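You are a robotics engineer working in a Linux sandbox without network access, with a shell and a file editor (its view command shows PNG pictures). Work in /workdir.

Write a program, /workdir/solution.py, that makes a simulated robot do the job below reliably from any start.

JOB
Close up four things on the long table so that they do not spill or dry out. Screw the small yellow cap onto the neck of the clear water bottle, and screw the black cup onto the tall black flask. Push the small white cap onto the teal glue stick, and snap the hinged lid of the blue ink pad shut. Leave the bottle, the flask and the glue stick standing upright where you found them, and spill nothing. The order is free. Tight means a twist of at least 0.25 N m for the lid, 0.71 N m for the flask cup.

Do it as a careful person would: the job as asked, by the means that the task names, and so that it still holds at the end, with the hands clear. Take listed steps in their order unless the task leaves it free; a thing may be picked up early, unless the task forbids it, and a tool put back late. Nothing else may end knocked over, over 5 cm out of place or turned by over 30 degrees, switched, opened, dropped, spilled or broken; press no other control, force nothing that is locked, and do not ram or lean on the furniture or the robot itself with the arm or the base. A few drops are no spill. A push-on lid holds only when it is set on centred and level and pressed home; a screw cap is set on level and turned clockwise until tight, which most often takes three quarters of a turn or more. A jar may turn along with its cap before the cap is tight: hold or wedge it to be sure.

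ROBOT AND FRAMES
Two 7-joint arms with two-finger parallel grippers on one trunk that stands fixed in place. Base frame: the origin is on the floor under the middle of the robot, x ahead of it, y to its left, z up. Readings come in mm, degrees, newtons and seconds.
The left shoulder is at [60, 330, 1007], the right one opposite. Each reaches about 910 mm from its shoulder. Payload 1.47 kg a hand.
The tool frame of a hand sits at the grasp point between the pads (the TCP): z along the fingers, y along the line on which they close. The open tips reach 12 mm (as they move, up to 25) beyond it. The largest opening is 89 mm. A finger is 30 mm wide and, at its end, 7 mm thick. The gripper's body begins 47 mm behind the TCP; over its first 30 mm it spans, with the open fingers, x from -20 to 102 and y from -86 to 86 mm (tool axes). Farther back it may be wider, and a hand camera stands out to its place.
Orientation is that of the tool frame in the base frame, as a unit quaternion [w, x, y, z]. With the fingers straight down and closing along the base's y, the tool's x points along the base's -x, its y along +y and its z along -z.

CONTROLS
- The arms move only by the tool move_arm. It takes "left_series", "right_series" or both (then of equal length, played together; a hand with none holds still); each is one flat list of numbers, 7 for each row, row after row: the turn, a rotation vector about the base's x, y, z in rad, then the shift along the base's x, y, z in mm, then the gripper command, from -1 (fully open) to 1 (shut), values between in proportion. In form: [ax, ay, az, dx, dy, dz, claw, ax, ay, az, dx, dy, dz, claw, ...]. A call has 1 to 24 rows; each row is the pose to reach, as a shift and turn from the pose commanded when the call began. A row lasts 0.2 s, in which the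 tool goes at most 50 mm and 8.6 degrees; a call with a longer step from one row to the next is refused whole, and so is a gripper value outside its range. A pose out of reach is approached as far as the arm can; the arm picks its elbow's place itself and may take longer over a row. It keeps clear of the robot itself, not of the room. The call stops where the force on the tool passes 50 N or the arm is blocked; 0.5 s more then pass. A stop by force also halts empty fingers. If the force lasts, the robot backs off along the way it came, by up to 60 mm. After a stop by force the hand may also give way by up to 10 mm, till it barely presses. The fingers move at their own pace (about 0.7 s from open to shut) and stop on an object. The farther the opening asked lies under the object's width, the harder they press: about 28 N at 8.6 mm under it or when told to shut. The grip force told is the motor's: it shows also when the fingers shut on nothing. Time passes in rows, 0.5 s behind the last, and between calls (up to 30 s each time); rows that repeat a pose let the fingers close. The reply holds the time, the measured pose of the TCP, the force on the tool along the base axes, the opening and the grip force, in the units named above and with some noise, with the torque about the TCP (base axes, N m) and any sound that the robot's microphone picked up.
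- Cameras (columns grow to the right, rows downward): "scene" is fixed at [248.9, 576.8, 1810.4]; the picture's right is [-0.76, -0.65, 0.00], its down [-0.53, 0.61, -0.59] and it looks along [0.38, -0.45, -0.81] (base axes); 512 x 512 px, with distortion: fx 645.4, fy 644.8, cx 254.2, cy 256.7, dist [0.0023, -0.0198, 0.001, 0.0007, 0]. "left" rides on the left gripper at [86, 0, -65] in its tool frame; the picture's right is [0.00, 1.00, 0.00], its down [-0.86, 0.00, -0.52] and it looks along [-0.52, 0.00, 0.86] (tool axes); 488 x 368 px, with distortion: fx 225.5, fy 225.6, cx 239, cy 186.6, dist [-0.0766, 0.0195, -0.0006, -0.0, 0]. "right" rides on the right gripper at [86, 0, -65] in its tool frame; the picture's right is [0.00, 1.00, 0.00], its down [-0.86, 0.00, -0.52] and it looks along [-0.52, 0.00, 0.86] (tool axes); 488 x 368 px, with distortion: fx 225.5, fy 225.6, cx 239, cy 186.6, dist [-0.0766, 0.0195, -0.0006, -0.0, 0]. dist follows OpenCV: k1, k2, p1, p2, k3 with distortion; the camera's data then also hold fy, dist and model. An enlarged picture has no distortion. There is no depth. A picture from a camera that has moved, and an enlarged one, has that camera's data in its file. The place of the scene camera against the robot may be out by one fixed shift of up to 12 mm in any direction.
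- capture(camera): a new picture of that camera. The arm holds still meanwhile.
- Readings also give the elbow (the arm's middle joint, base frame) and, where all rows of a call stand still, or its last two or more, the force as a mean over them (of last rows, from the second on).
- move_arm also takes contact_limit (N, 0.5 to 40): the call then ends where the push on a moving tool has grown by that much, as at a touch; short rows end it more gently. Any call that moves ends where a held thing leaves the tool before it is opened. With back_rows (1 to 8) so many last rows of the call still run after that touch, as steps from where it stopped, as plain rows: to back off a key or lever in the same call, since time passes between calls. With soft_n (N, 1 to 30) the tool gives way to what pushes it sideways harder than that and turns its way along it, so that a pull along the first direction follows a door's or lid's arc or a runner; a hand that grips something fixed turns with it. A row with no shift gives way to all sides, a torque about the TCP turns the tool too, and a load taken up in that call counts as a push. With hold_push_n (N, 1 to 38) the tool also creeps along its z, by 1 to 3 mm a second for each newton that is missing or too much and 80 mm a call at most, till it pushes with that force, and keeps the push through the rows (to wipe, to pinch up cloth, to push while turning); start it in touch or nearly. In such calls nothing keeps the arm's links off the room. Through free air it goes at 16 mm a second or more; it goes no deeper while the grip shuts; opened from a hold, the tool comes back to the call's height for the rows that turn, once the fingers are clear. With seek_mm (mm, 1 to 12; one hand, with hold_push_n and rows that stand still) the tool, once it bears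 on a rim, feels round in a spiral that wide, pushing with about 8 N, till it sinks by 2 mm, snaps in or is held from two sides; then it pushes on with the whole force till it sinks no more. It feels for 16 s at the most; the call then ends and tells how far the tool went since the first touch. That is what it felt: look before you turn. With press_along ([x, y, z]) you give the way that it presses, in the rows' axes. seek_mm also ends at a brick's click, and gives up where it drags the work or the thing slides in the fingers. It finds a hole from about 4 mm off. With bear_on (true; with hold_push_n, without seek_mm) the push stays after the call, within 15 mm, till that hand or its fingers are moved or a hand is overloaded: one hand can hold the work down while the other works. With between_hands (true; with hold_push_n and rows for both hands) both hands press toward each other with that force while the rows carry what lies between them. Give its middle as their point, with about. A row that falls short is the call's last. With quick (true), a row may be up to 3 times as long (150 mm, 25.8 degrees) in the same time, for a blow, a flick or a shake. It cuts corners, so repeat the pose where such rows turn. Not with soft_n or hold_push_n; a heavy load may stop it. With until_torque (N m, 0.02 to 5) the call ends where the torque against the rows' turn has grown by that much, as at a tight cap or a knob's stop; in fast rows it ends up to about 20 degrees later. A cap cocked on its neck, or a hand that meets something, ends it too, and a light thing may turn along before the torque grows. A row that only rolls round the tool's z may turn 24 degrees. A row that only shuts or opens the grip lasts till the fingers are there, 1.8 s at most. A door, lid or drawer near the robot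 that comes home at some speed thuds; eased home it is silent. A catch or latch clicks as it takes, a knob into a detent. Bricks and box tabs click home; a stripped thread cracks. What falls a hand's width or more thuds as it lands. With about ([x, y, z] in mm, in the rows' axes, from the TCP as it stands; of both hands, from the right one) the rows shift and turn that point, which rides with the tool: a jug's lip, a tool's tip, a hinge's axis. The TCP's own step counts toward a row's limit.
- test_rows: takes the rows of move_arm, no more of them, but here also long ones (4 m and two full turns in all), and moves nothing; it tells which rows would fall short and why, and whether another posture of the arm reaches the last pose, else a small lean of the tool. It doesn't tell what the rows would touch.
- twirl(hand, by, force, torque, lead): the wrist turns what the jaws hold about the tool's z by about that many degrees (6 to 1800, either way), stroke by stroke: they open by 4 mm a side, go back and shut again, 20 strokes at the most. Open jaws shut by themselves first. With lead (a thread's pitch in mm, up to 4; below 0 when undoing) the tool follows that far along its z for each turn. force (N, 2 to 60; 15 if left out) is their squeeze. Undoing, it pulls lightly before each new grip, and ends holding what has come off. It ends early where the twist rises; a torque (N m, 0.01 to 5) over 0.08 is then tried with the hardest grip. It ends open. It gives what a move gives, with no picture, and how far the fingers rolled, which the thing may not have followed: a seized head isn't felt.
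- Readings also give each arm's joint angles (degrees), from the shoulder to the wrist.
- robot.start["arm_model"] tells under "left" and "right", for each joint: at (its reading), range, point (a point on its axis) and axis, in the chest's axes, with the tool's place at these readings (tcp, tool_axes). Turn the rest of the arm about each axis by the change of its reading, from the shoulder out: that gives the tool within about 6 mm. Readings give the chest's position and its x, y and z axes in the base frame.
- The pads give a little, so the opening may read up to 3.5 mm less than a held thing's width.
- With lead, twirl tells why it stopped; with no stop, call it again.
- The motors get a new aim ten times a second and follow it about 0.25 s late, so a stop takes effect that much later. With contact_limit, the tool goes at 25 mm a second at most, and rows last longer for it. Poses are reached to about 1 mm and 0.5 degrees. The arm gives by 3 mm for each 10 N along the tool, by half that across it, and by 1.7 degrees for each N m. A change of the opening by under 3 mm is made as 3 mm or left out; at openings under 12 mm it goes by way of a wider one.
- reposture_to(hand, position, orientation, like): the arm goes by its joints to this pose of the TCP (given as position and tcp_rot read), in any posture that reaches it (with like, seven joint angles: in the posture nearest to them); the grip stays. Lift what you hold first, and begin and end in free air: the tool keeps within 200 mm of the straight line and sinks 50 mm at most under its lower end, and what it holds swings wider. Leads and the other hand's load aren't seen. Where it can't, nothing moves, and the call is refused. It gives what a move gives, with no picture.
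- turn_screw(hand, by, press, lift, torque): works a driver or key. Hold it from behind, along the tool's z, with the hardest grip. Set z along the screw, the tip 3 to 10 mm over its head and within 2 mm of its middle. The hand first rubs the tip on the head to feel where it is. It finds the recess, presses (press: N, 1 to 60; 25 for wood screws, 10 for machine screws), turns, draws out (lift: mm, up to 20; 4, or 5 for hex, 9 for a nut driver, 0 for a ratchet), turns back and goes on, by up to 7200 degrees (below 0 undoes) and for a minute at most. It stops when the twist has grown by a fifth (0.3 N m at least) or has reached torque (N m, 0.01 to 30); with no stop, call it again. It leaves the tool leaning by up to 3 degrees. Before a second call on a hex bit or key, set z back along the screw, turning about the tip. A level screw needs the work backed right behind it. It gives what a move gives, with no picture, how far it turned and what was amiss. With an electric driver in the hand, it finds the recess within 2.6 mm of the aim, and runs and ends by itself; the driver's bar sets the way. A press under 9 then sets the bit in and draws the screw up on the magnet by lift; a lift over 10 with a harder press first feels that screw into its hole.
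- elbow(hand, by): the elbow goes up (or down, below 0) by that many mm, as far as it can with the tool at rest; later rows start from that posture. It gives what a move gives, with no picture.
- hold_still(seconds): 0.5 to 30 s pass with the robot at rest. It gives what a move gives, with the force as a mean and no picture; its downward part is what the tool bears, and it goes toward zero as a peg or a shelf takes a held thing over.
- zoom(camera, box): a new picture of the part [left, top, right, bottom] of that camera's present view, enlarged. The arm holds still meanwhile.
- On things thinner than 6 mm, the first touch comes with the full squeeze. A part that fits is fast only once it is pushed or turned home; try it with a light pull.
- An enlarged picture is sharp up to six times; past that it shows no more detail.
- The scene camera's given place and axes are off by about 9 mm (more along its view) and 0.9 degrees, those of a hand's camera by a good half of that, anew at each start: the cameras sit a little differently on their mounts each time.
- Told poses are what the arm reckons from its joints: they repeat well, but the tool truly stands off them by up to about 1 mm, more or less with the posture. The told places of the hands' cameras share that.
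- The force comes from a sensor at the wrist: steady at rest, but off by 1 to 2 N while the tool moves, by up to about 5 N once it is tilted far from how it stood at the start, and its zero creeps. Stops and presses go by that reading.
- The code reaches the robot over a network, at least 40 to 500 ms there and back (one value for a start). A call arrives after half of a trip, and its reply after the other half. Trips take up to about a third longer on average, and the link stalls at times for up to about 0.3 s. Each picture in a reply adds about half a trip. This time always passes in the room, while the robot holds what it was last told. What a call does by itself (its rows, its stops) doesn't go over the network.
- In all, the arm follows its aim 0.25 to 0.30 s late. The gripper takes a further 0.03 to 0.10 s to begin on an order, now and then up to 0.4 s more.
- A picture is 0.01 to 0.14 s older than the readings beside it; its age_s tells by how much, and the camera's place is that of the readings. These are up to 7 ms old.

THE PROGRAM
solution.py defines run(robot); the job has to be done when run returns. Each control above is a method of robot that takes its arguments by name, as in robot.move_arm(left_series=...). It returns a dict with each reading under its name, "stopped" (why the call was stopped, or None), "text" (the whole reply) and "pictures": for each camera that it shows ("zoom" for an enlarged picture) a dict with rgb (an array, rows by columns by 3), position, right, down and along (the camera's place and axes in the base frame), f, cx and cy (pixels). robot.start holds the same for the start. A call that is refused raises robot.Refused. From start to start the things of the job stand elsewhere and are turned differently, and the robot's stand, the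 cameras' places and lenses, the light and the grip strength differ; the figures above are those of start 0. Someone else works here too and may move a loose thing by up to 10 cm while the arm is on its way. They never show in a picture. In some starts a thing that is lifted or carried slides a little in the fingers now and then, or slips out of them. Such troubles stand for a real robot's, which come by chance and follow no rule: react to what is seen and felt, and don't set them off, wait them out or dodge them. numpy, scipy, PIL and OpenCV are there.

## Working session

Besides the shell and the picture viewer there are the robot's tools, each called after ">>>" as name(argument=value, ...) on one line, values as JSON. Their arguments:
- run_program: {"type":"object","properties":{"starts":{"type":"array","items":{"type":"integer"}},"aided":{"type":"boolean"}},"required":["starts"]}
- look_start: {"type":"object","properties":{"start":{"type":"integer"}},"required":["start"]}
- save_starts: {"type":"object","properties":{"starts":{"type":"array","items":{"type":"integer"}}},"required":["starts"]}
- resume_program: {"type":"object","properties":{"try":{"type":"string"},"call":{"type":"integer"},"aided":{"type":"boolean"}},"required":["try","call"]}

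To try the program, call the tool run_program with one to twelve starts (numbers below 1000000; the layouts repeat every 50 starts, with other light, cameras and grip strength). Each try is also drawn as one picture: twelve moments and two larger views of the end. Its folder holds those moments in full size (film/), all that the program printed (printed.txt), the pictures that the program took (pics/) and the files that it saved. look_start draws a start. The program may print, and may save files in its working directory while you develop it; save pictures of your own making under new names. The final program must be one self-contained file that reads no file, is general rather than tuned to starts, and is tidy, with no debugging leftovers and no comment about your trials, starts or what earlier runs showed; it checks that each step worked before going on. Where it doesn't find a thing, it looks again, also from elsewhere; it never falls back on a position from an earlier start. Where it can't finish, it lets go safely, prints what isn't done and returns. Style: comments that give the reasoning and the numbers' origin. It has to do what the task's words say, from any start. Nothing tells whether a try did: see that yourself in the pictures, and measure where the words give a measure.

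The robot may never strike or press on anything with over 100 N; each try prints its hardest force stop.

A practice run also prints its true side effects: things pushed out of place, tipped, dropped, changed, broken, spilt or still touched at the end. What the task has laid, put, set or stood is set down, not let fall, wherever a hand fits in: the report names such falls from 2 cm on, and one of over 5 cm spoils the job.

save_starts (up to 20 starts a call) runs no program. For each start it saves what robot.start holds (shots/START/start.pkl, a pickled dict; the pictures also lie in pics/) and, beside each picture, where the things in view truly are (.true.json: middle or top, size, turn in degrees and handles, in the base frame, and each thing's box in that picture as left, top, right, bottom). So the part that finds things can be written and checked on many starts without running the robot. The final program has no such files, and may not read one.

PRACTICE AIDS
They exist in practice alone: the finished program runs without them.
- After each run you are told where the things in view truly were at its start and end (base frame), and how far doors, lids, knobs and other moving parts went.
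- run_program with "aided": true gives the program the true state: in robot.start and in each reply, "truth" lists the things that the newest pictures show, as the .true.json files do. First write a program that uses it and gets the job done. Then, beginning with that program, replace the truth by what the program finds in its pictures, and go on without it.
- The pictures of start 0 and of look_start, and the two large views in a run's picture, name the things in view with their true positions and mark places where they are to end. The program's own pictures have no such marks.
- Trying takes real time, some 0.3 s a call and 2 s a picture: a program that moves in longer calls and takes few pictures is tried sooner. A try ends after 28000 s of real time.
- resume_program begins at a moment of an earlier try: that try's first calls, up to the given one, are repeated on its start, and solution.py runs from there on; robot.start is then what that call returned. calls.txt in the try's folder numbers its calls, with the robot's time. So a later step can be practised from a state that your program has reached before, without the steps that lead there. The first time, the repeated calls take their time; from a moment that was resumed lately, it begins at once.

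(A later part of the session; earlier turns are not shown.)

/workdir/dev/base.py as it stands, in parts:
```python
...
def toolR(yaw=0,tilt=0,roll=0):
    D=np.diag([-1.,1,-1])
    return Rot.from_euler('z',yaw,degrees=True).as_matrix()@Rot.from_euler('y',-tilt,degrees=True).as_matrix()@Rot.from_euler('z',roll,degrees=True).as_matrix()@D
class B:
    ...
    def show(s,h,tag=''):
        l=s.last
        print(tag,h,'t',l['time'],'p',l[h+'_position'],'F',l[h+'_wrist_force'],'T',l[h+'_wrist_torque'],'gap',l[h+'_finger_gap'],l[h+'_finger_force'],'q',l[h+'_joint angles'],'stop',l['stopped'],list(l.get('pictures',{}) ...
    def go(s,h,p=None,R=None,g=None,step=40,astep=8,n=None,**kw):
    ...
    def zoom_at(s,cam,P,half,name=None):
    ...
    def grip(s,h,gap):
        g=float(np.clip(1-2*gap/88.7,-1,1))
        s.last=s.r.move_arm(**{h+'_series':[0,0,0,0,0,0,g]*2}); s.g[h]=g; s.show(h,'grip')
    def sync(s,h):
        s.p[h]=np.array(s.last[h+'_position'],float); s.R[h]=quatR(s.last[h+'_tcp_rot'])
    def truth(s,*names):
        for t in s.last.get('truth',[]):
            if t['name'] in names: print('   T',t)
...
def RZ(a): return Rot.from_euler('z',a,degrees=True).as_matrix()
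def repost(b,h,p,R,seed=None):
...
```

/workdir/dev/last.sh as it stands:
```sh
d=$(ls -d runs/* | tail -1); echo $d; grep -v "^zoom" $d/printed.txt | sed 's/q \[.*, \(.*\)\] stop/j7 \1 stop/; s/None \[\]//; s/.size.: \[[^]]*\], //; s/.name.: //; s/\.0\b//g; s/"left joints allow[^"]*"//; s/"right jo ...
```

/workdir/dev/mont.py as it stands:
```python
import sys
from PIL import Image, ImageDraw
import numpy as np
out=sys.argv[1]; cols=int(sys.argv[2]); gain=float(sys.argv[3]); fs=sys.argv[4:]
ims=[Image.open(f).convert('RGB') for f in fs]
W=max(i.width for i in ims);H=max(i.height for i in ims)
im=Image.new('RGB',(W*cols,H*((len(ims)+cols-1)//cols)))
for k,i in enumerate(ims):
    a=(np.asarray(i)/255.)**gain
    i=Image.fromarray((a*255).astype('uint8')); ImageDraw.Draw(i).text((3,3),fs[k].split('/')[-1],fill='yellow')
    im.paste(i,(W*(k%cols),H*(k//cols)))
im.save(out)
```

```bash
cd /workdir; sh dev/last.sh 170 | grep -v "X \[\]" | sed 's/stopped in row.*changed by as much.*/TOUCH/; s/ gap / g/; s/go left t/L/; s/go right t/R/' | head -110
```

```text
runs/009_start44
like [ 31.  -5.  -0. 104.   0.  81.   1.]
repost left t 3.7 p [450.3, 100.1, 1079.5] F [0, 0, 0.3] T [0, 0, 0] g88.8 0.1 j7 0.8 stop 
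grip left t 5.4 p [450.5, 100.2, 1079.4] F [0.1, 0.1, 0.2] T [-0.01, 0.01, 0] g0 23.2 j7 0.8 stop 
L 7.5 p [599.5, -30.7, 999.2] F [-0.6, 0.5, 0.1] T [-0.05, -0.08, -0.03] g0 22.4 j7 20.8 stop 
L 10.2 p [734.6, -40.6, 851.2] F [-0.4, 0.4, -0.2] T [-0.05, -0.06, -0.02] g0 22.9 j7 35.8 stop 
L 12.2 p [735.3, -39.6, 812.3] F [-0.3, 0.1, 0.2] T [0, -0.03, -0.01] g0 23 j7 36.5 stop 
   T {'ink pad lid', 'centre': [717, -60, 764], 'handles': [[723, -60, 802]], 'moves': 'turns', 'axis': [0, 1, 0], 'pivot': [706, -60, 729], 'now': 99.2, 'shut_open': [0,
L 13.5 p [716.5, -40, 813.4] F [-0.5, 0.3, -0.2] T [-0.02, -0.07, -0.01] g0 23.2 j7 38.1 stop 
   T [('ink pad lid', [707, -60, 766], 83.9), ('ink pad', [670, -60, 725], None)]
L 14.9 p [706.1, -39.4, 815.9] F [-0.7, 0.4, 0.1] T [-0.04, -0.09, -0.02] g0 22.9 j7 38.9 stop 
   T [('ink pad lid', [702, -60, 766], 76), ('ink pad', [670, -60, 725], None)]
L 16.4 p [689.6, -39.7, 816.4] F [-0.7, -0.1, 0] T [0.02, -0.09, 0] g0 22.7 j7 40.4 stop 
   T [('ink pad lid', [694, -60, 764], 62.6), ('ink pad', [670, -60, 725], None)]
L 18 p [673.5, -40.1, 811.6] F [-0.5, -0.1, 0.2] T [0.02, -0.05, 0] g0 22 j7 41.9 stop 
   T [('ink pad lid', [686, -60, 760], 49), ('ink pad', [670, -60, 725], None)]
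L 19.6 p [658.9, -40, 803.3] F [-0.4, 0.2, -0.4] T [-0.02, -0.07, -0.01] g0 22.3 j7 43.4 stop 
   T [('ink pad lid', [679, -60, 754], 35.7), ('ink pad', [670, -60, 725], None)]
L 21.2 p [647.1, -39.7, 791.4] F [-0.7, 0.4, -0.1] T [-0.05, -0.08, -0.02] g0 22.8 j7 44.7 stop 
   T [('ink pad lid', [674, -60, 748], 23), ('ink pad', [670, -60, 725], None)]
L 22.9 p [650.1, -50.2, 790.7] F [0.1, 0.1, 0.2] T [-0.01, 0.02, 0] g0 22.4 j7 33.4 stop 
L 26.1 p [650.4, -50, 760.2] F [0.2, 0.1, 0.9] T [0, 0.02, 0.01] g0 22 j7 33.4 stop TOUCH
   X [, 'heard: thud', "TOUCH
L 27.8 p [650.7, -50.2, 760] F [-0.9, 0.8, 5.6] T [0.04, 0.04, 0] g0 21.7 j7 33.4 stop 
L 29.5 p [651.4, -51, 759.9] F [-1.6, 1.9, 10] T [0.04, 0.1, -0.01] g0 21.5 j7 33.4 stop 
L 31.2 p [652.3, -51.3, 760] F [-3.3, 2.2, 14.4] T [0.03, 0.18, -0.01] g0 21.2 j7 33.4 stop 
L 32.9 p [653.3, -52.3, 759.8] F [-3.7, 3.3, 19.8] T [0.05, 0.25, -0.03] g0 22.1 j7 33.4 stop 
L 34.3 p [647, -48, 833.5] F [0.2, -0.2, 0.7] T [0.02, 0.03, 0] g0 23.2 j7 33.4 stop 
   T [('ink pad lid', [671, -62, 734], -0), ('ink pad', [672, -62, 725], None)]
L 36.8 p [626.4, 162.6, 982.4] F [-0.8, 0.1, 0] T [0.01, -0.1, 0.01] g0 22.9 j7 -6.1 stop 
grip left t 38.3 p [626.4, 162.5, 982.7] F [-0.9, 0.2, 0.1] T [-0.01, -0.11, 0.01] g50.4 0.2 j7 -5.8 stop 
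L 40.4 p [598.4, 172.8, 780.6] F [-0.6, -0.1, 0.4] T [0.02, -0.1, -0.02] g50.4 0 j7 -9.2 stop 
L 42.5 p [630.3, 161.9, 743.5] F [-0.4, 0.7, 14.1] T [-0.02, -0.06, -0.02] g60.3 2.1 j7 -9 stop 
grip left t 44.8 p [631.3, 164.9, 749.3] F [-6.7, 6.4, 24] T [-0.12, 0.18, -0.07] g24 28.1 j7 -9.1 stop 
L 46.2 p [626.6, 162.4, 843] F [-0.8, 0.6, -0.4] T [-0.08, -0.12, -0.03] g24 28 j7 -8 stop 
L 48.5 p [666.7, 67.9, 833.9] F [-1.1, 0.7, 2.7] T [-0.1, -0.17, -0.02] g24 28.1 j7 4.4 stop 
L 49.9 p [665.5, 67.6, 834.1] F [-0.9, 0.5, 1.1] T [-0.06, -0.14, -0.01] g24 28.2 j7 4.5 stop stopped in row 3 (left hand): the force on the tool changed by as
   X [, "TOUCH
   T {'glue stick', 'centre': [674, 57, 766], 'yaw': -70, 'tilt': 12, 'foot_top_z': [720, 813]}
   T {'glue stick cap', 'centre': [668, 67, 819], 'yaw': -92, 'tilt': 1, 'foot_top_z': [804, 834]}
L 51.2 p [666.5, 67.7, 833.6] F [-0.9, 0.7, 2.5] T [-0.1, -0.15, -0.01] g24 27.9 j7 4.4 stop 
L 52.3 p [666.4, 67.7, 833.5] F [-0.9, 0.8, 3.5] T [-0.11, -0.16, -0.02] g24 28.2 j7 4.4 stop 
L 53.4 p [666.6, 67.5, 833.4] F [-0.8, 0.7, 4.6] T [-0.11, -0.14, -0.01] g24 27.9 j7 4.4 stop 
L 54.5 p [667.2, 68.1, 833.3] F [-0.9, 0.8, 6.6] T [-0.16, -0.17, -0.02] g24 28.2 j7 4.3 stop 
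L 55.5 p [667.7, 67.9, 833.2] F [-0.8, 0.9, 7.5] T [-0.16, -0.19, -0.02] g24 27.6 j7 4.3 stop 
L 56.6 p [668.1, 67.1, 833.3] F [-1, 0.7, 9.9] T [-0.16, -0.19, -0.01] g24 27.9 j7 4.4 stop 
L 57.7 p [668.5, 67.1, 833.2] F [-0.9, 0.5, 10.7] T [-0.15, -0.21, -0.01] g24 27.4 j7 4.3 stop 
L 58.8 p [668.9, 67, 833] F [-0.8, 0.2, 12.8] T [-0.11, -0.19, 0.01] g24 27.5 j7 4.3 stop 
L 59.9 p [669.7, 66.9, 832.9] F [-0.8, 0.4, 14.3] T [-0.14, -0.18, 0] g24 27.9 j7 4.3 stop 
L 61 p [669.6, 67.2, 832.9] F [-1, 0.6, 15] T [-0.19, -0.23, 0] g24 28.1 j7 4.3 stop 
   T {'glue stick', 'centre': [676, 56, 766], 'yaw': -70, 'tilt': 14, 'foot_top_z': [719, 813]}
   T {'glue stick cap', 'centre': [672, 67, 818], 'yaw': -92, 'tilt': 0, 'foot_top_z': [804, 833]}
L 62.7 p [666.4, 68, 833.5] F [-0.9, 0.5, 3.8] T [-0.06, -0.13, 0] g24 27.5 j7 4.4 stop 
   T {'glue stick', 'centre': [674, 57, 766], 'yaw': -69, 'tilt': 12, 'foot_top_z': [719, 813]}
   T {'glue stick cap', 'centre': [669, 68, 819], 'yaw': -92, 'tilt': 1, 'foot_top_z': [804, 834]}
L 64.1 p [666, 68, 833.9] F [-0.8, 0.3, 1.3] T [-0.02, -0.12, 0] g24 27.3 j7 4.4 stop TOUCH
grip left t 66.2 p [665.4, 67, 834.1] F [-0.8, 0.1, -0.2] T [0, -0.12, 0.01] g50.1 0.1 j7 4.5 stop 
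L 67.4 p [637.5, 77.9, 885.7] F [-1, 0.3, 0.1] T [-0.02, -0.13, 0] g50.1 0 j7 5.4 stop 
L 70 p [449.1, 199.1, 1079.9] F [-0.6, 0.4, 0.9] T [-0.01, -0.03, -0.02] g50.1 0.1 j7 4.7 stop 
grip left t 71.4 p [449.4, 198.8, 1079.9] F [-0.8, 0.1, 0.1] T [0, -0.1, 0] g88.8 0.1 j7 4.7 stop 
like [  5. -27.   0. 124.   0.  83.   5.]
repost right t 75.2 p [399.7, -299.6, 1079.5] F [0, -0.1, 0] T [0.01, 0.01, -0.01] g88.8 0 j7 5.4 stop 
R 78.3 p [630, -315.7, 1050.6] F [-0.2, -0.2, 0.3] T [0.04, -0.04, 0] g88.8 0.2 j7 92 stop 
R 81.4 p [629.6, -316.1, 1049.4] F [-0.6, -0.3, -0.5] T [0.05, -0.08, -0.01] g88.8 0 j7 3.6 stop 
R 83.7 p [630.1, -315.5, 1049.7] F [-0.1, -0.1, 0] T [0.02, -0.01, 0] g88.8 0 j7 62.3 stop 
R 85.4 p [630.3, -315.6, 880.9] F [-0.1, -0.3, 0.5] T [0.04, -0.02, 0] g88.8 0.1 j7 62.3 stop 
R 87.3 p [629.6, -315.6, 775.4] F [-0.2, 0, 0.2] T [0, -0.05, 0] g88.8 0.1 j7 63.6 stop 
grip right t 89.1 p [629.6, -315.8, 775.3] F [-0.2, -0.2, 0] T [0.02, -0.04, 0.01] g72.9 27.5 j7 63.6 stop 
R 91.5 p [629.7, -316.3, 1060.1] F [-0.1, -0.1, -0.4] T [0.01, -0.02, 0] g72.9 27.9 j7 62.1 stop 
weigh right t 92.7 p [629.7, -316.3, 1059.7] F [-0.1, -0.2, -0.5] T [0.02, -0.01, 0] g72.9 27.9 j7 62.1 stop 
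like [  55.   -9.    2.  134. -124.   32.  -44.]
repost left t 96 p [410.5, -106, 1059.8] F [-1.7, 0.5, 1.1] T [0.08, 0.07, 0.05] g88.8 0 j7 -43.3 stop 
L 98.1 p [471.4, -140.9, 839.6] F [-1.9, 0.4, 1.2] T [0.09, 0.08, 0.07] g88.8 0 j7 -16.3 stop 
L 100.2 p [580.5, -203.9, 839.3] F [-2.2, 0.7, 0.9] T [0.07, 0.03, 0.06] g88.8 0 j7 -21.9 stop 
grip left t 101.7 p [580.1, -204.2, 840] F [-2.3, -1.4, 0.8] T [0.01, 0.03, 0.05] g74.1 28 j7 -21.8 stop 
R 102.9 p [583.4, -206.7, 1049.3] F [-0.3, -0.7, -0.4] T [0.1, -0.04, 0] g72.9 27.7 j7 74.5 stop 
   T {'vacuum flask', 'centre': [584, -206, 847], 'yaw': 163, 'tilt': 0, 'foot_top_z': [720, 973]}
   T {'flask cup', 'centre': [583, -205, 1027], 'yaw': -90, 'tilt': 0, 'foot_top_z': [994, 1060]}
R 105 p [583.9, -206, 1049.5] F [-0.1, -0.1, -0.7] T [0.01, -0.01, -0.01] g72.9 28.1 j7 -34.2 stop 
R 106.6 p [583.6, -206.1, 1050.5] F [-0.3, -0.2, -0.5] T [0.04, -0.04, -0.01] g72 25.8 j7 -142.9 stop 
R 110.5 p [584.6, -206.6, 980.4] F [0.6, -0.5, 0.5] T [-0.01, -0.04, 0.01] g72 25.8 j7 -142 stop stopped in row 16 (right hand): the force on the tool changed
   T {'flask cup', 'centre': [584, -206, 956], 'yaw': 134, 'tilt': 0, 'foot_top_z': [923, 989]}
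R 111.6 p [584.7, -206.4, 980.2] F [-0.3, -1.5, 3.5] T [0.06, 0.03, 0.06] g72 26.1 j7 -122 stop 
   T {'flask cup', 'centre': [584, -206, 956], 'yaw': 114, 'tilt': 0, 'foot_top_z': [923, 989]}
R 112.7 p [584.5, -206.4, 980] F [-0.1, -1.7, 3.4] T [-0.07, 0, 0.06] g72 25.9 j7 -102.6 stop 
   T {'flask cup', 'centre': [584, -206, 956], 'yaw': 94, 'tilt': 0, 'foot_top_z': [922, 989]}
R 113.8 p [584.1, -206.6, 979.8] F [0.3, -1.5, 2.9] T [0.02, 0.02, 0.05] g72 26 j7 -82.8 stop 
   T {'flask cup', 'centre': [584, -206, 955], 'yaw': 74, 'tilt': 0, 'foot_top_z': [922, 989]}
R 114.8 p [584.1, -206.5, 979.6] F [-0.2, -1.9, 4.4] T [0.03, 0.08, 0.06] g72 26.6 j7 -63.4 stop 
   T {'flask cup', 'centre': [584, -206, 955], 'yaw': 54, 'tilt': 0, 'foot_top_z': [922, 988]}
R 115.9 p [583.9, -206.7, 979.4] F [0.1, -1.5, 3] T [0.03, -0.01, 0.06] g72 25.5 j7 -43.8 stop 
   T {'flask cup', 'centre': [584, -206, 955], 'yaw': 34, 'tilt': 0, 'foot_top_z': [922, 988]}
R 117 p [583.9, -206.4, 979.2] F [0, -1.4, 3] T [0.05, 0.01, 0.07] g72 25.9 j7 -24.1 stop 
   T {'flask cup', 'centre': [584, -206, 955], 'yaw': 14, 'tilt': 0, 'foot_top_z': [921, 988]}
R 118.1 p [584.2, -206.5, 979] F [-1.2, -1.5, 3.3] T [0.06, 0.05, 0.05] g72 25.7 j7 -4.5 stop 
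   T {'flask cup', 'centre': [584, -206, 954], 'yaw': -6, 'tilt': 0, 'foot_top_z': [921, 987]}
R 119.2 p [584.2, -206.4, 978.8] F [-1.4, -1.6, 3.5] T [0.04, 0.04, 0.05] g72 26.1 j7 15.2 stop 
   T {'flask cup', 'centre': [584, -206, 954], 'yaw': -26, 'tilt': 0, 'foot_top_z': [921, 987]}
R 120.3 p [584.1, -206.5, 978.4] F [-1.6, -1.2, 3.5] T [0, -0.01, 0.06] g72 26.1 j7 34.9 stop 
   T {'flask cup', 'centre': [584, -206, 954], 'yaw': -46, 'tilt': 0, 'foot_top_z': [921, 987]}
R 121.4 p [584.1, -206.4, 978.2] F [-1.6, -1.2, 3.5] T [0.03, 0.04, 0.05] g72 25.7 j7 54.7 stop 
   T {'flask cup', 'centre': [584, -206, 954], 'yaw': -66, 'tilt': 0, 'foot_top_z': [921, 987]}
R 122.4 p [584.3, -206.3, 978] F [-1.5, -1.2, 4.7] T [0.03, 0.09, 0.05] g72 26 j7 74.2 stop 
   T {'flask cup', 'centre': [584, -206, 953], 'yaw': -86, 'tilt': 0, 'foot_top_z': [920, 987]}
R 123.5 p [584.6, -206, 977.7] F [-0.8, -1, 3.3] T [0.01, 0.06, 0.05] g72 26.1 j7 94.1 stop 
   T {'flask cup', 'centre': [584, -206, 953], 'yaw': -106, 'tilt': 0, 'foot_top_z': [920, 986]}
R 124.6 p [584.5, -205.9, 977.4] F [-0.1, -1.5, 4.6] T [0.01, 0.05, 0.05] g72 25.8 j7 113.7 stop 
   T {'flask cup', 'centre': [584, -206, 953], 'yaw': -126, 'tilt': 0, 'foot_top_z': [920, 986]}
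R 125.7 p [584.4, -205.9, 977.2] F [0.5, -1.2, 3.1] T [-0.02, 0.03, 0.05] g72 25.8 j7 133.4 stop 
   T {'flask cup', 'centre': [584, -206, 953], 'yaw': -146, 'tilt': 0, 'foot_top_z': [920, 986]}
```

```bash
cd /workdir; sh dev/last.sh 170 | grep -v "X \[\]" | sed 's/stopped in row.*changed by as much.*/TOUCH/; s/ gap / g/; s/go left t/L/; s/go right t/R/' | tail -8; grep -n "heard" runs/009_start44/printed.txt | cut -c1-600; d=$(ls -d runs/* | tail -1); python3 dev/mont.py dev/m.png 5 0.7 $(ls $d/pics/*zoom.png); python3 -c "
from PIL import Image
i=Image.open('/workdir/dev/m.png'); i.resize((i.width*3//4,i.height*3//4)).save('/workdir/dev/m.png')"
```

```text
   T {'flask cup', 'centre': [584, -206, 953], 'yaw': -146, 'tilt': 0, 'foot_top_z': [920, 986]}
R 126.8 p [584.3, -206.2, 976.9] F [0.2, -1.5, 4.3] T [-0.01, 0.04, 0.07] g72 26.2 j7 152.9 stop 
   T {'flask cup', 'centre': [584, -206, 953], 'yaw': -166, 'tilt': 0, 'foot_top_z': [919, 986]}
R 127.9 p [584.5, -206.2, 976.7] F [-0.3, -1.6, 3.3] T [0.02, 0.08, 0.07] g72 25.9 j7 172.6 stop 
   T {'flask cup', 'centre': [584, -206, 952], 'yaw': 174, 'tilt': 0, 'foot_top_z': [919, 986]}
still left t 129 p [580.2, -204.2, 840] F [-1.8, 0.7, 1] T [0.06, 0.03, 0.05] g74.1 27.9 j7 -21.8 stop 
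still right t 129 p [584.6, -206.3, 976.7] F [-0.2, -1.6, 3.3] T [0.01, 0.08, 0.07] g72 25.7 j7 172.6 stop 
                                                                                                                                                                          
23:   X ["left joints allow a turn about the tool's z of: [220.0, -150.0]", 'heard: thud', "stopped in row 13 (left hand): the force on the tool changed by as much as was asked; the commanded pose now lies on the row's line, as far along as the tool got"] {'stopped': "stopped in row 13 (left hand): the force on the tool changed by as much as was asked; the commanded pose now lies on the row's line, as far along as the tool got", "left joints allow a turn about the tool's z of": [220.0, -150.0], 'heard': 'thud', 'stopped in row 13 (left hand)': "the force on the tool changed by as much as was a
```

View /workdir/dev/m.png

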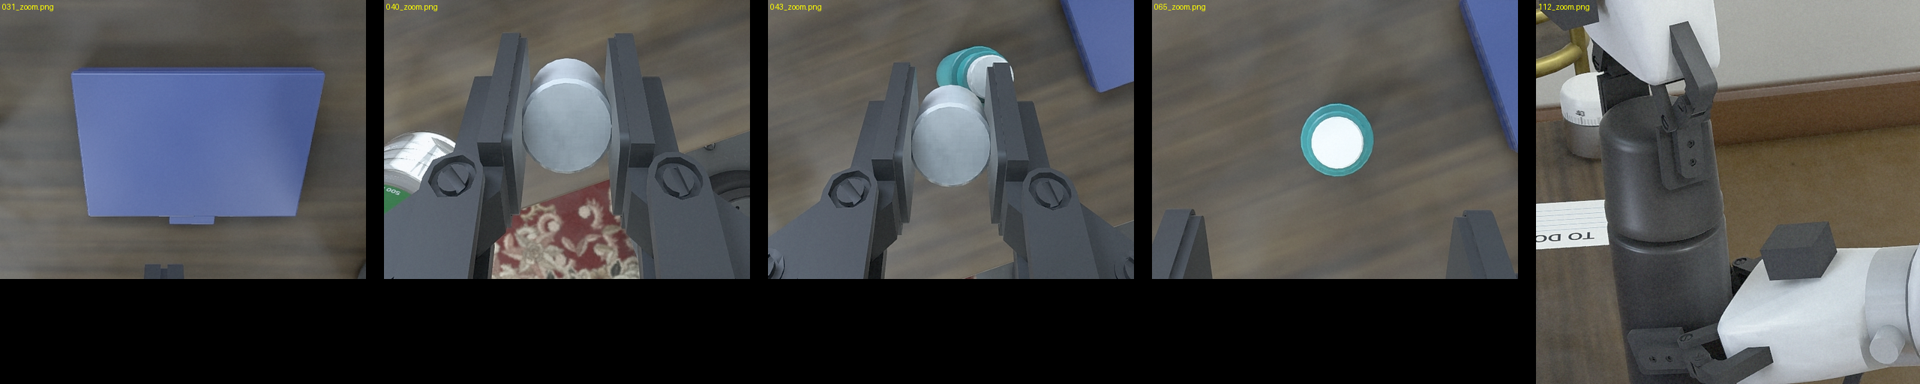

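```bash
cd /workdir; tail -3 runs/009_start44/calls.txt; cat dev/kin.py dev/base.py > solution.py; cat >> solution.py <<'E'
def run(robot):
    b=B(robot)
    L,Rr='left','right'
    Z=np.array([0,0,1.])
    b.grip(Rr,86)
    b.go(Rr,None,RZ(160)@b.R[Rr],astep=22);b.go(Rr,None,RZ(160)@b.R[Rr],astep=22); b.sync(Rr); b.go(Rr,[584.3,-206,976]); b.grip(Rr,0)
    for i in range(30):
        b.go(Rr,None,RZ(-10)@b.R[Rr],n=1,hold_push_n=5)
        b.truth('flask cup'); print('L',b.last['left_wrist_torque'][2],b.last.get('heard'))
        if b.last['stopped'] or b.last['right_wrist_torque'][2]>1.25: break
    r=robot.hold_still(seconds=0.5); b.last=r; b.show(L,'still');b.show(Rr,'still')
    b.zoom_at('scene',[584,-206,930],60,'both')
    b.last=robot.twirl(hand=Rr,by=60,force=30,torque=1.2,lead=4); b.show(Rr,'twirl'); print(b.last['text'][-600:]); b.truth('flask cup','vacuum flask')
    print(' '*3000)
E
```

```text
90 127.9 s move_arm
91 129.0 s hold_still
92 129.1 s zoom
```

>>> resume_program(try="runs/009_start44", call=91, aided=true)

```text
start 44: the program crashed; ended at 166 s after 36 calls; force stops 0; side effects: glue stick/cap tipped; flask is still touched; flask/cap is still touched; picture: runs/010_start44/film.png
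truly, at the start (base frame, mm): water bottle middle [585.0, 261.0, 826.0], turned 82.0 degrees; vacuum flask middle [584.0, -206.0, 846.0], turned 163.0 degrees; glue stick middle [669.0, 65.0, 764.0], turned -69.0 degrees; ink pad lid middle [717.0, -60.0, 764.0], turned to 100.0 degrees (shut 0.0, open 174.0)
truly, at the end (base frame, mm): water bottle middle [582.0, 264.0, 826.0], turned 85.0 degrees; vacuum flask middle [584.0, -205.0, 846.0], turned -63.0 degrees; glue stick middle [669.0, 65.0, 764.0], turned -69.0 degrees; ink pad lid middle [671.0, -62.0, 734.0], turned to -0.0 degrees (shut 0.0, open 174.0); flask cup middle [584.0, -205.0, 952.0], turned -91.0 degrees; ink pad middle [672.0, -62.0, 725.0], turned -90.0 degrees; index card middle [650.0, -555.0, 720.0], turned -6.0 degrees; rubber stamp middle [805.0, -501.0, 759.0], turned -82.0 degrees; glue stick cap middle [606.0, 188.0, 732.0], turned -162.0 degrees
truly, parts that move: ink pad lid turns from 0 (shut) to 174 (open) degrees: 100 at the start, -0 to 100 on the way, -0 at the end; dial turns from 0 (shut) to 355 (open) degrees: 0 at the start, 0 to 0 on the way, 0 at the end
0, 952.0], 'size': [74.0, 72.0, 66.0], 'yaw': -56.0, 'tilt': 0, 'foot_top_z': [919.0, 985.0]}
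L -0.3 None
go right t 161.1 p [583.3, -206.0, 973.4] F [-3.8, -0.5, 5.8] T [0.12, 0.0, 1.1] gap 73.5 27.8 q [13.4, 13.1, -0.2, 99.5, 0.1, 67.7, 111.5] stop None []
   T {'name': 'flask cup', 'centre': [583.0, -204.0, 952.0], 'size': [74.0, 72.0, 66.0], 'yaw': -64.0, 'tilt': 0, 'foot_top_z': [919.0, 985.0]}
L -0.96 None
go right t 162.0 p [583.2, -206.8, 973.4] F [-3.0, -1.0, 4.8] T [0.08, -0.05, 0.76] gap 73.5 28.1 q [14.3, 12.8, -1.2, 99.9, 0.4, 67.4, 121.8] stop None []
   T {'name': 'flask cup', 'centre': [583.0, -204.0, 952.0], 'size': [74.0, 72.0, 66.0], 'yaw': -73.0, 'tilt': 0, 'foot_top_z': [919.0, 985.0]}
L -0.67 None
go right t 162.9 p [583.9, -207.1, 973.2] F [-0.9, -0.6, 3.7] T [0.1, -0.01, 0.31] gap 73.5 27.7 q [15.2, 13.0, -2.2, 99.7, 0.6, 67.4, 132.6] stop None []
   T {'name': 'flask cup', 'centre': [585.0, -205.0, 952.0], 'size': [74.0, 72.0, 66.0], 'yaw': -84.0, 'tilt': 0, 'foot_top_z': [919.0, 985.0]}
L -0.14 None
go right t 163.8 p [583.4, -205.7, 972.8] F [-1.1, -0.1, 3.8] T [0.01, -0.08, 1.02] gap 73.5 28.0 q [16.0, 12.9, -3.0, 99.8, 0.7, 67.4, 141.3] stop None []
   T {'name': 'flask cup', 'centre': [584.0, -204.0, 952.0], 'size': [74.0, 72.0, 66.0], 'yaw': -89.0, 'tilt': 0, 'foot_top_z': [919.0, 985.0]}
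L -0.94 None
go right t 164.7 p [583.3, -205.9, 972.4] F [-3.3, -0.2, 4.9] T [-0.01, -0.03, 0.6] gap 72.9 27.1 q [16.8, 13.0, -3.9, 99.9, 1.0, 67.2, 151.6] stop None []
   T {'name': 'flask cup', 'centre': [584.0, -205.0, 952.0], 'size': [74.0, 72.0, 66.0], 'yaw': -91.0, 'tilt': 0, 'foot_top_z': [919.0, 985.0]}
L -0.68 None
still left t 165.8 p [581.7, -204.0, 840.3] F [1.8, 2.2, 1.2] T [0.02, 0.1, -0.76] gap 73.5 26.2 q [46.8, 44.8, 2.9, 94.8, -151.2, 39.4, -20.7] stop None []
still right t 165.8 p [583.3, -205.9, 972.5] F [-3.1, -0.5, 5.0] T [0.03, -0.04, 0.69] gap 72.9 25.9 q [16.9, 12.9, -3.9, 99.9, 1.0, 67.2, 151.7] stop None []
Traceback (most recent call last):
  File "solution.py", line 105, in run
    b.zoom_at('scene',[584,-206,930],60,'both')
    ~~~~~~~~~^^^^^^^^^^^^^^^^^^^^^^^^^^^^^^^^^^
  File "solution.py", line 59, in zoom_at
    c=s.cams[cam] if cam=='scene' else s.camof(cam)
      ~~~~~~^^^^^
KeyError: 'scene'
```

```bash
cd /workdir; sh dev/last.sh 250 | grep -v "X \[\]" | sed 's/stopped in row.*changed by as much.*/TOUCH/; s/ gap / g/; s/go left t/L/; s/go right t/R/' | tr '\n' '~' | sed "s/stop ~   T {'flask cup', 'centre':/ /g; s/}~L /} L/g" | tr '~' '\n' | head -70
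```

```text
runs/010_start44
grip right t 130.3 p [584, -205.9, 974.5] F [-0.3, -0.2, -0.1] T [0.02, -0.03, 0] g86.4 0.1 j7 172.6 stop 
R 132.6 p [584, -205.4, 974.4] F [-0.4, -0.1, 0.2] T [0.02, -0.05, 0] g86.4 0.1 j7 15 stop 
R 134.9 p [584.4, -205.4, 974.4] F [-0.2, -0.1, 0.3] T [0.03, -0.03, 0] g86.4 0 j7 -142.6 stop 
R 135.8 p [584.1, -206.9, 976.6] F [-0.3, 0, 0] T [0.01, -0.03, 0] g86.4 0.1 j7 -142.5 stop 
grip right t 137.3 p [584.1, -206.5, 976.2] F [-0.4, -0.3, 0.4] T [0.03, 0.01, 0.02] g73.5 27.9 j7 -142.4 stop 
R 138.2 p [584.2, -206.5, 976.1] F [-1.4, 0, 3.1] T [0.07, 0.03, 0.06] g73.5 27.5 j7 -132.9   [584, -206, 952], 'yaw': 164, 'tilt': 0, 'foot_top_z': [919, 985]} L0.06 None
R 139 p [584.2, -206.3, 975.9] F [-1.6, -0.8, 4.4] T [0.07, 0.12, 0.39] g73.5 28 j7 -123.7   [584, -206, 952], 'yaw': 155, 'tilt': 0, 'foot_top_z': [919, 985]} L-0.24 None
R 139.9 p [584.3, -206.3, 975.8] F [-1.6, -1.2, 4.4] T [0.04, 0.06, 0.88] g73.5 27.8 j7 -114.5   [584, -206, 952], 'yaw': 146, 'tilt': 0, 'foot_top_z': [919, 985]} L-0.69 None
R 140.8 p [584.5, -206.5, 975.7] F [-0.1, -0.2, 4.5] T [0.05, 0.1, 0.33] g73.5 27.9 j7 -103.7   [584, -206, 952], 'yaw': 135, 'tilt': 0, 'foot_top_z': [919, 985]} L-0.22 None
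R 141.8 p [583.5, -206.8, 975.5] F [-2.2, -1.7, 5.5] T [-0.02, 0.03, 0.93] g73.5 28 j7 -94.7   [583, -206, 952], 'yaw': 129, 'tilt': 0, 'foot_top_z': [919, 985]} L-0.83 None
R 142.7 p [583.6, -206.8, 975] F [-1.8, -2, 4] T [0.04, 0.01, 0.94] g72 23.8 j7 -85.2   [583, -205, 952], 'yaw': 127, 'tilt': 0, 'foot_top_z': [919, 985]} L-0.76 None
R 143.6 p [583.2, -205.4, 974.9] F [-3.4, -0.9, 4.4] T [0.03, 0.08, 0.9] g72 24.1 j7 -75   [583, -204, 952], 'yaw': 118, 'tilt': 0, 'foot_top_z': [919, 985]} L-0.78 None
R 144.5 p [584.2, -205.8, 974.6] F [-1.7, -0.2, 5.1] T [0.06, -0.01, 0.46] g72 24 j7 -64.5   [584, -204, 952], 'yaw': 107, 'tilt': 0, 'foot_top_z': [919, 985]} L-0.28 None
R 145.4 p [583.5, -206.3, 974.6] F [-3.3, -1.3, 5.2] T [0.07, -0.01, 1.07] g72 24 j7 -55.8   [584, -205, 952], 'yaw': 99, 'tilt': 0, 'foot_top_z': [919, 985]} L-0.93 None
R 146.3 p [584, -206, 974.5] F [-1.8, 0.2, 4.7] T [0.05, 0.03, 0.86] g72 23.6 j7 -45.8   [584, -204, 952], 'yaw': 89, 'tilt': 0, 'foot_top_z': [919, 985]} L-0.71 None
R 147.2 p [584, -206.3, 974.9] F [-0.9, 0.2, 4.9] T [0.05, 0, 0.38] g72.3 23.8 j7 -35   [585, -205, 952], 'yaw': 78, 'tilt': 0, 'foot_top_z': [919, 985]} L-0.25 None
R 148.2 p [583.5, -206.3, 974.4] F [-2, -1.5, 5.3] T [0.07, 0.01, 1.18] g72.3 24.3 j7 -26.4   [584, -205, 952], 'yaw': 69, 'tilt': 0, 'foot_top_z': [919, 985]} L-0.94 None
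R 149.1 p [584.2, -206.1, 974.6] F [-1.6, 0, 5] T [0.01, 0, 0.86] g72.3 25.2 j7 -15.7   [585, -205, 952], 'yaw': 59, 'tilt': 0, 'foot_top_z': [919, 985]} L-0.71 None
R 149.9 p [584.3, -206.5, 974.6] F [-1.8, -0.9, 5.5] T [0.04, -0.03, 0.29] g72.3 24.6 j7 -5.3   [585, -206, 952], 'yaw': 49, 'tilt': 0, 'foot_top_z': [919, 985]} L-0.17 None
R 150.8 p [583.5, -205.9, 974.2] F [-2.1, -1.1, 5.4] T [-0.01, -0.01, 1.09] g72.3 25.5 j7 3.3   [584, -205, 952], 'yaw': 41, 'tilt': 0, 'foot_top_z': [919, 985]} L-0.94 None
R 151.7 p [583.6, -206.1, 974.2] F [-0.5, -0.1, 3.4] T [0.02, -0.08, 0.72] g72.9 25.7 j7 13.8   [584, -206, 952], 'yaw': 30, 'tilt': 0, 'foot_top_z': [919, 985]} L-0.61 None
R 152.6 p [583.9, -207.7, 974] F [-0.8, -0.6, 5.5] T [-0.19, 0.18, 0.51] g72.9 25.8 j7 24.1   [584, -207, 952], 'yaw': 20, 'tilt': 0, 'foot_top_z': [919, 985]} L-0.39 None
R 153.6 p [584, -207.3, 973.9] F [-1.9, -1.4, 5.7] T [0.06, 0.02, 0.99] g72.9 26.1 j7 33   [584, -207, 952], 'yaw': 11, 'tilt': 0, 'foot_top_z': [919, 985]} L-0.92 None
R 154.6 p [584.4, -206.1, 973.9] F [-0.2, -0.1, 3.9] T [0, 0.08, 0.73] g72.9 25.7 j7 43.3   [584, -206, 952], 'yaw': 1, 'tilt': 0, 'foot_top_z': [919, 985]} L-0.65 None
R 155.5 p [584.3, -206.1, 973.9] F [-0.7, 0.2, 5.2] T [0.04, 0.03, 0.72] g72.9 26.4 j7 53   [584, -206, 952], 'yaw': -9, 'tilt': 0, 'foot_top_z': [919, 985]} L-0.57 None
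R 156.4 p [583.8, -205.8, 974] F [-0.5, 0.4, 5.3] T [0, 0.06, 0.91] g73.2 26.3 j7 62.5   [583, -205, 952], 'yaw': -17, 'tilt': 0, 'foot_top_z': [919, 985]} L-0.81 None
R 157.3 p [583.6, -206.5, 973.8] F [-2.5, 0, 4.5] T [-0.06, 0.03, 0.37] g73.2 26 j7 73.5   [583, -206, 952], 'yaw': -28, 'tilt': 0, 'foot_top_z': [919, 985]} L-0.31 None
R 158.1 p [583.2, -206.4, 973.8] F [-2.4, -1.3, 6.3] T [0.02, 0.07, 1.04] g73.2 26.4 j7 82   [583, -206, 952], 'yaw': -37, 'tilt': 0, 'foot_top_z': [919, 985]} L-0.96 None
R 159.3 p [583.2, -205.8, 973.4] F [-1.5, -0.6, 4.8] T [0.11, 0.25, 0.75] g73.2 27.5 j7 92.4   [583, -204, 952], 'yaw': -45, 'tilt': 0, 'foot_top_z': [919, 985]} L-0.72 None
R 160.2 p [583.5, -207.1, 973.5] F [-1.3, -0.2, 4.2] T [-0.02, 0.23, 0.4] g73.2 26.9 j7 103.1   [583, -205, 952], 'yaw': -56, 'tilt': 0, 'foot_top_z': [919, 985]} L-0.3 None
R 161.1 p [583.3, -206, 973.4] F [-3.8, -0.5, 5.8] T [0.12, 0, 1.1] g73.5 27.8 j7 111.5   [583, -204, 952], 'yaw': -64, 'tilt': 0, 'foot_top_z': [919, 985]} L-0.96 None
R 162 p [583.2, -206.8, 973.4] F [-3, -1, 4.8] T [0.08, -0.05, 0.76] g73.5 28.1 j7 121.8   [583, -204, 952], 'yaw': -73, 'tilt': 0, 'foot_top_z': [919, 985]} L-0.67 None
R 162.9 p [583.9, -207.1, 973.2] F [-0.9, -0.6, 3.7] T [0.1, -0.01, 0.31] g73.5 27.7 j7 132.6   [585, -205, 952], 'yaw': -84, 'tilt': 0, 'foot_top_z': [919, 985]} L-0.14 None
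R 163.8 p [583.4, -205.7, 972.8] F [-1.1, -0.1, 3.8] T [0.01, -0.08, 1.02] g73.5 28 j7 141.3   [584, -204, 952], 'yaw': -89, 'tilt': 0, 'foot_top_z': [919, 985]} L-0.94 None
R 164.7 p [583.3, -205.9, 972.4] F [-3.3, -0.2, 4.9] T [-0.01, -0.03, 0.6] g72.9 27.1 j7 151.6   [584, -205, 952], 'yaw': -91, 'tilt': 0, 'foot_top_z': [919, 985]} L-0.68 None
still left t 165.8 p [581.7, -204, 840.3] F [1.8, 2.2, 1.2] T [0.02, 0.1, -0.76] g73.5 26.2 j7 -20.7 stop 
still right t 165.8 p [583.3, -205.9, 972.5] F [-3.1, -0.5, 5] T [0.03, -0.04, 0.69] g72.9 25.9 j7 151.7 stop 
Traceback (most recent call last):
  File "solution.py", line 105, in run
    b.zoom_at('scene',[584,-206,930],60,'both')
    








^^^^^^^^^^^^^^^^^^^^^^^^^^^^^^^^^^
  File "solution.py", line 59, in zoom_at
    c=s.cams[cam] if cam=='scene' else s.camof(cam)
      





^^^^^
KeyError: 'scene'
```

```bash
cd /workdir; cat dev/kin.py dev/base.py > solution.py; cat >> solution.py <<'E'
def run(robot):
    b=B(robot)
    L,Rr='left','right'
    Z=np.array([0,0,1.])
    def cap(h,name):
        r=robot.capture(camera=h); b.log.append((name,r))
    def look(h,P,half,name):
        r=b.zoom_at(h,P,half,name)
        if r: r['hand']=h; r['tcp']=b.last[h+'_position']; r['quat']=b.last[h+'_tcp_rot']
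    repost(b,L,[450,400,1050],toolR(0,0,180))
    Y=np.array([650,470,727.]); W=np.array([630,210,735.])
    for yaw in [150,60,-30,-120]:
        b.go(L,[650,470,900],toolR(yaw,0,180)); look(L,Y,35,'ycap')
        b.go(L,[650,470,770]); look(L,Y,30,'ycap')
    b.go(L,[650,470,850],toolR(0,0,180))
    b.go(L,[650,470,770],toolR(0,30,180)); look(L,Y,30,'ycap')
    b.go(L,[620,450,800],toolR(0,0,180)); look(L,Y,30,'ycap'); cap(L,'fingers')
    b.go(L,[630,210,900],toolR(-90,0,180)); b.go(L,[630,210,790]); look(L,W,30,'wcap')
    b.go(L,[630,210,790],toolR(0,0,180)); look(L,W,30,'wcap')
    b.go(L,[520,260,850],toolR(0,0,180))
    # side views: camera above the tool, tool raised so the camera looks level
    b.go(L,[600,240,860],toolR(0,95,180))
    look(L,[825,236,826],115,'bottle'); look(L,[825,236,915],35,'bottle')
    p=b.p[L];R=b.R[L]
    look(L,p+R@[0,50,-10],38,'finger'); look(L,p+R@[0,-50,-10],38,'finger'); cap(L,'fingers')
    b.go(L,[620,-30,830],toolR(-25,85,180)); look(L,[772,-104,765],55,'glue'); look(L,[690,-10,760],80,'ink')
    b.go(L,[560,60,1080],toolR(-25,50,180)); b.go(L,[450,330,1080],toolR(0,0,180))
    repost(b,Rr,[450,-330,1050],toolR(0,0,180))
    C=np.array([630,-348,753.]); F=np.array([757,-381,0.])
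    b.go(Rr,[600,-348,900],toolR(90,0,180)); look(Rr,C,55,'cup')
    b.go(Rr,[600,-348,900],toolR(170,0,180)); look(Rr,C,55,'cup')
    b.go(Rr,[600,-348,900],toolR(90,0,180));b.go(Rr,[600,-348,900],toolR(-90+1,0,180)); look(Rr,C,55,'cup')
    b.go(Rr,[520,-348,860],toolR(0,95,180)); look(Rr,F+Z*846,135,'flask'); look(Rr,F+Z*940,50,'flask'); cap(Rr,'fingers')
    b.go(Rr,[480,-348,770],toolR(0,85,180)); look(Rr,C,55,'cup')
    b.go(Rr,[480,-348,1060],toolR(0,45,180)); b.go(Rr,[720,-381,1030],toolR(0,40,180)); look(Rr,F+Z*973,45,'flask')
    b.go(Rr,[550,-100,1050],toolR(40,30,180))
    b.grip(Rr,45); d=b.R[Rr][:,2]
    b.go(Rr,np.array([630,210,850])-d*60); b.go(Rr,np.array([630,210,751])-d*60); look(Rr,W,30,'wcap'); b.go(Rr,np.array([630,210,751]),step=15); b.grip(Rr,0)
    b.go(Rr,[630,210,900]); look(Rr,b.p[Rr]+[0,0,-15],30,'held'); b.go(Rr,[750,-104,880],toolR(15,30,180)); look(Rr,[772,-104,800],30,'glue')
    b.go(Rr,[772,-104,846]); look(Rr,b.p[Rr]+[0,0,-25],40,'over'); b.truth('glue stick','glue stick cap')
    pickle.dump(b.log,open('log.pkl','wb'))
    print('MARK')
    for i in range(22):
        b.go(Rr,b.p[Rr]-Z*(2 if i>3 else 4),n=2); print(b.last.get('heard')); b.truth('glue stick cap')
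        if b.last['right_wrist_force'][2]>22: break
    b.last=robot.capture(camera=Rr); b.truth('glue stick','glue stick cap')
    b.go(Rr,[772,-104,830],step=5); b.last=robot.capture(camera=Rr); b.truth('glue stick','glue stick cap')
    print(' '*3000)
E
```

```text
(no output)
```

>>> run_program(starts=[0], aided=true)

```text
start 0: the program ran to its end; ended at 128 s after 83 calls; force stops 1, the hardest at 50 N; side effects: glue stick/cap is still touched; picture: runs/011_start0/film.png
truly, at the start (base frame, mm): water bottle middle [825.0, 236.0, 826.0], turned -110.0 degrees; vacuum flask middle [757.0, -381.0, 846.0], turned 134.0 degrees; glue stick middle [772.0, -104.0, 764.0], turned 121.0 degrees; ink pad lid middle [717.0, -10.0, 764.0], turned to 100.0 degrees (shut 0.0, open 174.0)
truly, at the end (base frame, mm): water bottle middle [825.0, 236.0, 826.0], turned -110.0 degrees; vacuum flask middle [757.0, -381.0, 846.0], turned 134.0 degrees; glue stick middle [772.0, -104.0, 764.0], turned 121.0 degrees; ink pad lid middle [717.0, -10.0, 764.0], turned to 100.0 degrees (shut 0.0, open 174.0); glue stick cap middle [769.0, -104.0, 827.0], turned -112.0 degrees; ink pad middle [670.0, -10.0, 725.0], turned -90.0 degrees; flask cup middle [630.0, -348.0, 753.0], turned -90.0 degrees; purple-seal clip box middle [1117.0, -86.0, 754.0], turned -84.0 degrees; card disc middle [1018.0, 132.0, 723.0], turned -92.0 degrees; card disc middle [1043.0, 107.0, 721.0], turned 92.0 degrees; card disc middle [1125.0, -108.0, 731.0], turned 165.0 degrees; card disc middle [1032.0, 187.0, 722.0], turned 109.0 degrees; card disc middle [1090.0, 131.0, 725.0], turned 95.0 degrees; card disc middle [1076.0, 156.0, 722.0], turned -165.0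 degrees; card disc middle [1131.0, 103.0, 727.0], turned 137.0 degrees; purple lid three-dot clip middle [1188.0, -112.0, 726.0], turned to 12.0 degrees (shut 90.0, open 0.0)
truly, parts that move: ink pad lid turns from 0 (shut) to 174 (open) degrees: 100 at the start, 100 to 100 on the way, 100 at the end; kitchen scale tare button slides from 0 (shut) to 2 (open) mm: -0 at the start, -0 to -0 on the way, -0 at the end; dial turns from 0 (shut) to 355 (open) degrees: 0 at the start, 0 to 0 on the way, 0 at the end; purple lid three-dot clip turns from 90 (shut) to 0 (open) degrees: 12 at the start, 12 to 12 on the way, 12 at the end
```

```bash
cd /workdir; sh dev/last.sh 150 | grep -v "X \[\]" | sed 's/stopped in row.*changed by as much.*/TOUCH/; s/ gap / g/; s/go left t/L/; s/go right t/R/' | sed -n '/MARK/,$p' | tr '\n' '~' | sed "s/stop ~\([a-zA-Z]*\)~   T {'glue stick cap', 'centre':/ \1 /g; s/j7 [-0-9.]*//g; s/'yaw': [-0-9]*, //g; s/foot_top_z//g" | tr '~' '\n' | head -40; grep -i refused runs/011*/printed.txt; ls runs/011*/pics | grep png | tr '\n' ' '
```

```text
MARK
R 114.7 p [772.5, -104.5, 841.6] F [0.1, -0.4, 0.3] T [0.05, 0.04, 0.02] g24.5 27.9   None  [765, -106, 828], 'tilt': 27, '': [807, 849]}
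R 115.9 p [773.3, -104.1, 841.3] F [-0.5, -0.4, 3.5] T [0.03, 0.02, 0.02] g24.5 27.7   None  [766, -105, 827], 'tilt': 27, '': [806, 848]}
R 117.1 p [773.8, -103.4, 840.9] F [-0.6, -0.9, 7.4] T [0.03, 0.06, 0.03] g24.5 27.3   None  [766, -105, 827], 'tilt': 27, '': [806, 848]}
R 118.2 p [774.5, -102.9, 840.7] F [-1, -0.8, 11.2] T [0.03, 0.1, 0.02] g24.5 27.7   None  [767, -104, 827], 'tilt': 26, '': [806, 848]}
R 119.5 p [775, -102.9, 840.6] F [-1, -0.8, 13.2] T [0.02, 0.11, 0.02] g24.5 27.7   None  [768, -104, 827], 'tilt': 26, '': [806, 847]}
R 120.6 p [775.4, -102.6, 840.6] F [-0.7, -0.6, 14.9] T [0.02, 0.09, 0.02] g24.5 28.1   None  [769, -104, 827], 'tilt': 26, '': [806, 847]}
R 121.8 p [775.6, -102.4, 840.6] F [-0.7, -0.5, 16.6] T [0.03, 0.08, 0.03] g24.5 28   None  [769, -104, 826], 'tilt': 26, '': [806, 847]}
R 123 p [777, -102, 840.4] F [-0.8, -0.5, 18.6] T [0.02, 0.1, 0.03] g24.5 27.9   None  [770, -103, 826], 'tilt': 26, '': [806, 847]}
R 124.2 p [777.4, -102, 840.4] F [-0.9, -0.4, 20.4] T [0.03, 0.1, 0.03] g24.5 27.7   None  [770, -103, 826], 'tilt': 25, '': [806, 847]}
R 125.4 p [777.8, -101.8, 840.3] F [-0.8, -0.4, 22.2] T [0.04, 0.1, 0.03] g24.5 27.9   None  [771, -103, 826], 'tilt': 25, '': [806, 847]}
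   T {'glue stick', 'centre': [774, -103, 764], 'tilt': 1, '': [720, 809]}
   T {'glue stick cap', 'centre': [771, -103, 826], 'tilt': 25, '': [806, 847]}
R 127.1 p [775.7, -103.2, 840.8] F [1.1, 0.4, 10.7] T [0.03, 0.04, 0.01] g24.5 28  stop 
   T {'glue stick', 'centre': [772, -104, 764], 'tilt': 1, '': [720, 809]}
   T {'glue stick cap', 'centre': [769, -104, 827], 'tilt': 26, '': [806, 847]}
                                                                                                                                                      
000_left.png 000_right.png 000_scene.png 004_zoom.png 006_zoom.png 009_zoom.png 011_zoom.png 014_zoom.png 016_zoom.png 019_zoom.png 021_zoom.png 025_zoom.png 027_zoom.png 028_left.png 032_zoom.png 035_zoom.png 039_zoom.png 040_zoom.png 041_zoom.png 042_zoom.png 043_left.png 045_zoom.png 046_zoom.png 053_zoom.png 056_zoom.png 060_zoom.png 063_zoom.png 064_zoom.png 065_right.png 067_zoom.png 071_zoom.png 077_zoom.png 082_zoom.png 084_zoom.png 086_zoom.png 099_right.png 101_right.png 
```

```bash
cd /workdir; sh dev/last.sh 330 | grep -v "X \[\]" | sed -n '1,/MARK/p' | grep -n -B2 -A3 "stopped in\|stop [a-z]" | head -30; sh dev/last.sh 150 | sed -n '1,/MARK/p' | tail -12; python3 dev/mont.py dev/m.png 4 0.7 runs/011_start0/pics/{039,040,041,042,045,046,063,064,067,071,077,082}_zoom.png
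```

```text
33-go right t 97.2 p [549.8, -99, 856.3] F [0.1, -0.5, 0.8] T [-0.01, 0.09, 0.06] gap 88.7 0.1 j7 70.2 stop 
34-grip right t 98.8 p [550.2, -99.1, 856.6] F [0.5, -0.6, 0.5] T [0.02, 0.08, 0.09] gap 45.2 0 j7 70.3 stop 
35:go right t 101.2 p [592.5, 120.2, 745.6] F [0.2, -0.5, 0.9] T [0.03, 0.1, 0.1] gap 45.2 0.3 j7 79.9 stop stopped in row 9 (right hand): the force on the tool passed its limit at 50 N (the readings are from after the stop); the commanded pose is now the measured one []
36-go right t 102.5 p [607.5, 190.9, 802.4] F [0.4, -0.3, 0.1] T [0.02, 0.04, 0.07] gap 45.2 0.1 j7 87.4 stop 
37-go right t 104.7 p [630.6, 209.6, 751] F [0.5, -0.3, 0.5] T [-0.01, 0.09, 0.09] gap 45.2 0.1 j7 86.2 stop 
38-grip right t 106.3 p [630.5, 209.6, 750.7] F [0.6, -0.5, 0.3] T [0.01, 0.08, 0.1] gap 24.8 27.8 j7 86.1 stop 
go right t 97.2 p [549.8, -99, 856.3] F [0.1, -0.5, 0.8] T [-0.01, 0.09, 0.06] gap 88.7 0.1 j7 70.2 stop 
grip right t 98.8 p [550.2, -99.1, 856.6] F [0.5, -0.6, 0.5] T [0.02, 0.08, 0.09] gap 45.2 0 j7 70.3 stop 
go right t 101.2 p [592.5, 120.2, 745.6] F [0.2, -0.5, 0.9] T [0.03, 0.1, 0.1] gap 45.2 0.3 j7 79.9 stop stopped in row 9 (right hand): the force on t
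go right t 102.5 p [607.5, 190.9, 802.4] F [0.4, -0.3, 0.1] T [0.02, 0.04, 0.07] gap 45.2 0.1 j7 87.4 stop 
go right t 104.7 p [630.6, 209.6, 751] F [0.5, -0.3, 0.5] T [-0.01, 0.09, 0.09] gap 45.2 0.1 j7 86.2 stop 
grip right t 106.3 p [630.5, 209.6, 750.7] F [0.6, -0.5, 0.3] T [0.01, 0.08, 0.1] gap 24.8 27.8 j7 86.1 stop 
go right t 107.8 p [631.1, 209.3, 899.7] F [0.8, -0.5, -0.3] T [0.05, 0.05, 0.12] gap 24.8 27.4 j7 111 stop 
go right t 111.4 p [749.5, -103.9, 879.2] F [-0.2, -0.5, 0.3] T [0.06, -0.01, 0.03] gap 24.5 27.8 j7 28.7 stop 
go right t 113.1 p [772.7, -104.7, 845.5] F [0.1, -0.2, 0.1] T [0.03, 0.03, 0.01] gap 24.5 27.3 j7 27.9 stop 
   T {'glue stick', 'centre': [772, -104, 764], 'yaw': 121, 'tilt': 0, 'foot_top_z': [720, 809]}
   T {'glue stick cap', 'centre': [765, -106, 832], 'yaw': -112, 'tilt': 27, 'foot_top_z': [811, 853]}
MARK
```

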